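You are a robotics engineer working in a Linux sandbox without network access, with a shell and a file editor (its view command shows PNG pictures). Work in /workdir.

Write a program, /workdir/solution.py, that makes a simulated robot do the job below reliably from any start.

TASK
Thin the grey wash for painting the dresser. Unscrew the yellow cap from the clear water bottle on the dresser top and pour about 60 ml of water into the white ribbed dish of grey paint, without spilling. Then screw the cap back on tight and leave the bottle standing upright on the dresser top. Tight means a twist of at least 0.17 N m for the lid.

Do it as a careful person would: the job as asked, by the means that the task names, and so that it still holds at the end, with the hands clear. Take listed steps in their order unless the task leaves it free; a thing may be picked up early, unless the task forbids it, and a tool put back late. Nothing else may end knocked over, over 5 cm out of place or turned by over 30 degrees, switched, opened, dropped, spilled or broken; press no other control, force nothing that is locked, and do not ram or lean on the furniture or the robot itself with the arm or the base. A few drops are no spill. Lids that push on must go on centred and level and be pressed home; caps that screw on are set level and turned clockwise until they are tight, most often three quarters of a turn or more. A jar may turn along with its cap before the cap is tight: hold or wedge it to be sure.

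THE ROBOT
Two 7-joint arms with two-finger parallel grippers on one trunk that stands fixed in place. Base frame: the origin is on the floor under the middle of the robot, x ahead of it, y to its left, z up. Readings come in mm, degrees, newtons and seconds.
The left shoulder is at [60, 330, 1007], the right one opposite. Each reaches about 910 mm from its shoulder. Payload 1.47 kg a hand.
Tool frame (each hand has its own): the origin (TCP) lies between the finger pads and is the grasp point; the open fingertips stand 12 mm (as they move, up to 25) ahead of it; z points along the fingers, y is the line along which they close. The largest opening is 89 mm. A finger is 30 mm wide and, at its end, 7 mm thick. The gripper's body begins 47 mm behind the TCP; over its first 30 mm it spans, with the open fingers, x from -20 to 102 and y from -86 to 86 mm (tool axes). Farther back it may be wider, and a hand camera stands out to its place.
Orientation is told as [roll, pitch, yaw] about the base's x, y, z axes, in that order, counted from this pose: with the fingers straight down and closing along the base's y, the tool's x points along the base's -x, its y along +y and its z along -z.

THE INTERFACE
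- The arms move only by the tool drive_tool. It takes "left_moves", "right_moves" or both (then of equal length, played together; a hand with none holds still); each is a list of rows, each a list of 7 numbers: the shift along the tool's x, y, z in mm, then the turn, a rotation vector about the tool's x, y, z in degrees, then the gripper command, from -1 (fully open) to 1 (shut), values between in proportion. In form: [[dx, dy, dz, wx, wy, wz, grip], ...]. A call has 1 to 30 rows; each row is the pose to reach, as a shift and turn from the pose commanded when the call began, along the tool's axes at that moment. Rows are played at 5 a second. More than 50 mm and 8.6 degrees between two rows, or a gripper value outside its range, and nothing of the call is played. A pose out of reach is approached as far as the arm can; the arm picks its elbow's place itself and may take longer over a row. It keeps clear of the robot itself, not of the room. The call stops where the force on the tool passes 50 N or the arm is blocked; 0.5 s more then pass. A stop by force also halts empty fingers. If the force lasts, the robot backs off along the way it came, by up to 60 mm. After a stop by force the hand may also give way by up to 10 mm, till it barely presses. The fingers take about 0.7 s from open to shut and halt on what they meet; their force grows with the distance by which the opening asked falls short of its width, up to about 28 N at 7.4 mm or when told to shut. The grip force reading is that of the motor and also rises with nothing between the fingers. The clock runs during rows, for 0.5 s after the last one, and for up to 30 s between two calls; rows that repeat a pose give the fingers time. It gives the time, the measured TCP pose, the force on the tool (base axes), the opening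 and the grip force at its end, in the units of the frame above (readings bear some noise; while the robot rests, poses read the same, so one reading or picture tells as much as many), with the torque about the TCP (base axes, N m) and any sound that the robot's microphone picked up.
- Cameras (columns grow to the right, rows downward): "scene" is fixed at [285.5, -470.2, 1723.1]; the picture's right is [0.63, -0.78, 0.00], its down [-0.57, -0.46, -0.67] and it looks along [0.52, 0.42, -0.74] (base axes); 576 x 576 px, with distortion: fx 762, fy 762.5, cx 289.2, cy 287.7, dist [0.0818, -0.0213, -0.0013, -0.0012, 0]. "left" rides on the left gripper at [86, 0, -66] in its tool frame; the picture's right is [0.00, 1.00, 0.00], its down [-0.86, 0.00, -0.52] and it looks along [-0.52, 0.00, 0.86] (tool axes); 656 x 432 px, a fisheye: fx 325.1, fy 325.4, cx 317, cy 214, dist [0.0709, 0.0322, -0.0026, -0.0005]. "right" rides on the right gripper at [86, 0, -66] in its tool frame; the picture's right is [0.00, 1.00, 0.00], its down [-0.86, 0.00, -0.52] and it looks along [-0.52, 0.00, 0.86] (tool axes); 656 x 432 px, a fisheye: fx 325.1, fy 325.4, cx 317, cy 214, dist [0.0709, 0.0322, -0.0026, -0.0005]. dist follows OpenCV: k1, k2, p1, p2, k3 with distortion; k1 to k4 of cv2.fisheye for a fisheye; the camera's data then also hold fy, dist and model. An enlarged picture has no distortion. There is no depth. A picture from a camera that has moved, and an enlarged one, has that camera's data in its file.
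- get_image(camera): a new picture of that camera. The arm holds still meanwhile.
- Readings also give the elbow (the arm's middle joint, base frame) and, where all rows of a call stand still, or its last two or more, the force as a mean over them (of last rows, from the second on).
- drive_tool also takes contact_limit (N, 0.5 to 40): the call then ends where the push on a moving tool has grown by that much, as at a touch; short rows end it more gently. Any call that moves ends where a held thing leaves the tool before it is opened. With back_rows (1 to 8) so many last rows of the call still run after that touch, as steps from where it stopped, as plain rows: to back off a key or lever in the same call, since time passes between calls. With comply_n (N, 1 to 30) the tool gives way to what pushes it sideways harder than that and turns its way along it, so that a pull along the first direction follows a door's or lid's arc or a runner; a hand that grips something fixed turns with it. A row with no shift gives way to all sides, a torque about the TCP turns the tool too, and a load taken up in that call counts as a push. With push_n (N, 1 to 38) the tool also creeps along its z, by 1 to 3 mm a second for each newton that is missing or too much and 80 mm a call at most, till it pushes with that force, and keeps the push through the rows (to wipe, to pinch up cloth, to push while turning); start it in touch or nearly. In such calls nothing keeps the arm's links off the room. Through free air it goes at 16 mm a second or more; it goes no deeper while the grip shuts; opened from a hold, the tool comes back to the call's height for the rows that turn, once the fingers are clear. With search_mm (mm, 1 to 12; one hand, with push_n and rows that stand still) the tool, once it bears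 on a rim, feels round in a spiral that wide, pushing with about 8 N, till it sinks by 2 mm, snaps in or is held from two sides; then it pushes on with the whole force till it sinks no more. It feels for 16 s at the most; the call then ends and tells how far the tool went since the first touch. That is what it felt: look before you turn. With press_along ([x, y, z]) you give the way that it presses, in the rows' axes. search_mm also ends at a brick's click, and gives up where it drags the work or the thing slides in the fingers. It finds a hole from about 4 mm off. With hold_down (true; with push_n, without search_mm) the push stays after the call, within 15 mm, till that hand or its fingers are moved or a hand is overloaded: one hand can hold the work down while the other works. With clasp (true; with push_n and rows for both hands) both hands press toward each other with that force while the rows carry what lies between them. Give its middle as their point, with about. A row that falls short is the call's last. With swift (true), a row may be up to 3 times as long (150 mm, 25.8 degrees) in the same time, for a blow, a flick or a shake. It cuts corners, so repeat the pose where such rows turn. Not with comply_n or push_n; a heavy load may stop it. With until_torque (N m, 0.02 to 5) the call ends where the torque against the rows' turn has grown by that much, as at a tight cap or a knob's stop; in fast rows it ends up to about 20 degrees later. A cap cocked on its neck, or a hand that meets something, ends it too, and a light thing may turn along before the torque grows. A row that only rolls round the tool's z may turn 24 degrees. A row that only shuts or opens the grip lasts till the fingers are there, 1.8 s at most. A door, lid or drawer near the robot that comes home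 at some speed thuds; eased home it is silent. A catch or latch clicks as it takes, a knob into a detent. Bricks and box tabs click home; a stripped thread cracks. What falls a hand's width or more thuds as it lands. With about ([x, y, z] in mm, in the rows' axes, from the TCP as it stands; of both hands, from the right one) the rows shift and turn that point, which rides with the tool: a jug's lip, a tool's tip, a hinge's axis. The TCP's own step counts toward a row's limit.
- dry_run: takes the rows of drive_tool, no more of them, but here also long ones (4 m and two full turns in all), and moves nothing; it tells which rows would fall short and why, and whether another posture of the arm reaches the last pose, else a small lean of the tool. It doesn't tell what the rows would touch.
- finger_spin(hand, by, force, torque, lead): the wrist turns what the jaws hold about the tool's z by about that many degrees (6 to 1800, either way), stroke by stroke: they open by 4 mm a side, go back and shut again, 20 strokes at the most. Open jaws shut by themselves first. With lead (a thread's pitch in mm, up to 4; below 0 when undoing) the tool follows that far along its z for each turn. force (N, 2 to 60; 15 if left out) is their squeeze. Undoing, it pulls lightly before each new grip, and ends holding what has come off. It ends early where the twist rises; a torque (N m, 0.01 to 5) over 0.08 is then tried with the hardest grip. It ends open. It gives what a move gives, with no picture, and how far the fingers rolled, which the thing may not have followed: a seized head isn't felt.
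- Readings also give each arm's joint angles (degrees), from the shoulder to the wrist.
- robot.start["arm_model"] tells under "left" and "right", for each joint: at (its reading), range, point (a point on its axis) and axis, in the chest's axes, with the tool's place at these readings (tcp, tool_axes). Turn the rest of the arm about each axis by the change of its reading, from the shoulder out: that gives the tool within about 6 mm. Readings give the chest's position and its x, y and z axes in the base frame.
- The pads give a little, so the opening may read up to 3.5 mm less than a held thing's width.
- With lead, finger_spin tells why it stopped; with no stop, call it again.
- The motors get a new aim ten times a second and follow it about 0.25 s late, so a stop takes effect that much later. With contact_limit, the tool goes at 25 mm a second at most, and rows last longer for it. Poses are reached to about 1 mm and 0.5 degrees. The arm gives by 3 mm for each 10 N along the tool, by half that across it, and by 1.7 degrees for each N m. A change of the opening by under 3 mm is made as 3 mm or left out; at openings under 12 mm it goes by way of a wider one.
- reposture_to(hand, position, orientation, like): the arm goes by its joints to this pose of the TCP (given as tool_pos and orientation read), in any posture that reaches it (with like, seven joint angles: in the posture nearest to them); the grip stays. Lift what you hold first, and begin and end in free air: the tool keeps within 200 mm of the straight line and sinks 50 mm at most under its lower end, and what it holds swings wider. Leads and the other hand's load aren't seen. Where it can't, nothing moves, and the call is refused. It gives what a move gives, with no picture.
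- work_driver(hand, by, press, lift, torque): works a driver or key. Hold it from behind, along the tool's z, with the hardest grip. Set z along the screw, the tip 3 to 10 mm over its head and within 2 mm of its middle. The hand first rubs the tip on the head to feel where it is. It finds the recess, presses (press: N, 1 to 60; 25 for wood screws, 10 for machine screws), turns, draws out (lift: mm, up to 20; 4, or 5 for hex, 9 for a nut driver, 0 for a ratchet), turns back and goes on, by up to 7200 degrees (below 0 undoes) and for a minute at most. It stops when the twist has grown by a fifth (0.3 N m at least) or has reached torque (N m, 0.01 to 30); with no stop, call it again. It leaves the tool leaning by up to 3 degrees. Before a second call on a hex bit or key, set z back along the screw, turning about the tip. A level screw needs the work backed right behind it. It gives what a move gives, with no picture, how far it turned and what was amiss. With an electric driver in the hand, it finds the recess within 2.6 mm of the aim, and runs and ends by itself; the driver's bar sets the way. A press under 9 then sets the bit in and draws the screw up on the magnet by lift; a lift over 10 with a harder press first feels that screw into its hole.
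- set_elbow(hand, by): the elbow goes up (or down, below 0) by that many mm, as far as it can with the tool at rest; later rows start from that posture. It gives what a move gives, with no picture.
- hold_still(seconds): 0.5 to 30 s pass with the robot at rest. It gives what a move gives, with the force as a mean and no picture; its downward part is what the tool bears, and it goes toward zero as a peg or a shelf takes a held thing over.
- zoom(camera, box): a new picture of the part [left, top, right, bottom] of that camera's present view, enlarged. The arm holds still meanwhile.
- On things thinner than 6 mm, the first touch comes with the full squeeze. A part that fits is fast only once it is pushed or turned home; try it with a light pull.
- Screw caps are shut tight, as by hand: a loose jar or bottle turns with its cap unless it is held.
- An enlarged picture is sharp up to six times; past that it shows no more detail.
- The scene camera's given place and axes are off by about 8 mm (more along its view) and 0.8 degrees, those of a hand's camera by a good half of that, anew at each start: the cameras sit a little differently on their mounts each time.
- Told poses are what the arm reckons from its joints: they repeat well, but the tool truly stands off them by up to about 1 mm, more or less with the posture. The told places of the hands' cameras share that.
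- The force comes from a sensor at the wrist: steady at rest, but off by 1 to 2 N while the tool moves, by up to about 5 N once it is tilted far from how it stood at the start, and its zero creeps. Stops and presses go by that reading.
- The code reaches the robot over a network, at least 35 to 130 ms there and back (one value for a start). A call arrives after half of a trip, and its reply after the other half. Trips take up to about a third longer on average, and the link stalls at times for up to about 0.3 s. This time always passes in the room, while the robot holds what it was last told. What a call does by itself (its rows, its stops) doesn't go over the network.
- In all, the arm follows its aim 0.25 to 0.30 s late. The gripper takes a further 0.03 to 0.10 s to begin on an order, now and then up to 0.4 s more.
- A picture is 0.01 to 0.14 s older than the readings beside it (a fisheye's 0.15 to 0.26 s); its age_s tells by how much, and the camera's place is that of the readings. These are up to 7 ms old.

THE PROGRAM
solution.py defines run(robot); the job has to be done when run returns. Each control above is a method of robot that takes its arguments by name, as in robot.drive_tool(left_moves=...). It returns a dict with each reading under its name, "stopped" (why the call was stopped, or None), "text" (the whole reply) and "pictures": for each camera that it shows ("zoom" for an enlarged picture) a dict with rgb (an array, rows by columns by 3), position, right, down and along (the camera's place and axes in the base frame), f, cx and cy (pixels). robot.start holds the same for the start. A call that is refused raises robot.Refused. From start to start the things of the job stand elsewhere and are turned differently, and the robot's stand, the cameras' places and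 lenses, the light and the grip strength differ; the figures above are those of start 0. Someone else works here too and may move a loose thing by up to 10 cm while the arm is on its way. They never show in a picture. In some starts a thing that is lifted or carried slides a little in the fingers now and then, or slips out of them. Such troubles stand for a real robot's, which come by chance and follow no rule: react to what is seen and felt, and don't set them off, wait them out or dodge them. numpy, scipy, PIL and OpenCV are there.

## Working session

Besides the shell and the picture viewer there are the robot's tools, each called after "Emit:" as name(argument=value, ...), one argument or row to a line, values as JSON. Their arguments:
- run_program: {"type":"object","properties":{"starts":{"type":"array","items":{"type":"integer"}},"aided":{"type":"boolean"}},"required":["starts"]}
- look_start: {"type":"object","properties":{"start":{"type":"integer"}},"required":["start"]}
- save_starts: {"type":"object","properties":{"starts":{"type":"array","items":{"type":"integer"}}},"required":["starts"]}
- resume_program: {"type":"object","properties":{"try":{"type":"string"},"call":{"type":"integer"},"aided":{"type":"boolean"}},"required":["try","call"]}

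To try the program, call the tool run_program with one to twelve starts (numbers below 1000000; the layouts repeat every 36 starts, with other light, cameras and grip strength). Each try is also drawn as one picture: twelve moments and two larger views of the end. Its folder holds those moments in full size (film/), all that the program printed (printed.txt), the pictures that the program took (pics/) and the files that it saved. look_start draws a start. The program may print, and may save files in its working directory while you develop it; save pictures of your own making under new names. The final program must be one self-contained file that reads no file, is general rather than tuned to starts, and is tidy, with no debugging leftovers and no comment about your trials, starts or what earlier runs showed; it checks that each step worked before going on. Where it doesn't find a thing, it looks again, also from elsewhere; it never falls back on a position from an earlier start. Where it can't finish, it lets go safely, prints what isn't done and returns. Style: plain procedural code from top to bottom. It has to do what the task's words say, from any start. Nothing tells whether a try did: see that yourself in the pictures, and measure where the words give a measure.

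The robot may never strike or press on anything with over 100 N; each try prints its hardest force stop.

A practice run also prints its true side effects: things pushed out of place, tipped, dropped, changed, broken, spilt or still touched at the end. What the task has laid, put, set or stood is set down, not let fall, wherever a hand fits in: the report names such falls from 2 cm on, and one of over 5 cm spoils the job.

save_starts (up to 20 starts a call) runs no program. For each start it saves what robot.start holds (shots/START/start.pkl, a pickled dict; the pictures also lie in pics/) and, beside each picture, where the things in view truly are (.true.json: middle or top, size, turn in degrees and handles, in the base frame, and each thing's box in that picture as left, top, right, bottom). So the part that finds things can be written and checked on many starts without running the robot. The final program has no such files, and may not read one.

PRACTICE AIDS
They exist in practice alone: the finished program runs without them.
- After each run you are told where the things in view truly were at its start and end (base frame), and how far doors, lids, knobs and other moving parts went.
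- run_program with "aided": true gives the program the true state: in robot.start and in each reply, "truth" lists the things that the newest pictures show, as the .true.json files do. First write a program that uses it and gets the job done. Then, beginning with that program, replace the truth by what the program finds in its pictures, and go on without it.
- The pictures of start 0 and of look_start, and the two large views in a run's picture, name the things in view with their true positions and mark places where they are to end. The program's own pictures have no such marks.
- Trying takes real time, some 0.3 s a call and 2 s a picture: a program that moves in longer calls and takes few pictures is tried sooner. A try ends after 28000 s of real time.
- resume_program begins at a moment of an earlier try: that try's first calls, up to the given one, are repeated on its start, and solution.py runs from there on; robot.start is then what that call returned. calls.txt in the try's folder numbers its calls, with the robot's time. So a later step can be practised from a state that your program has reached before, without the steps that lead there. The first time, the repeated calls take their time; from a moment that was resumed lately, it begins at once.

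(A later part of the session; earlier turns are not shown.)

```bash
cd /workdir && cmp dev/final_v7.py solution.py && echo same && python3 -m py_compile solution.py && echo compiles && wc -l solution.py
```

```text
same
compiles
1523 solution.py
```

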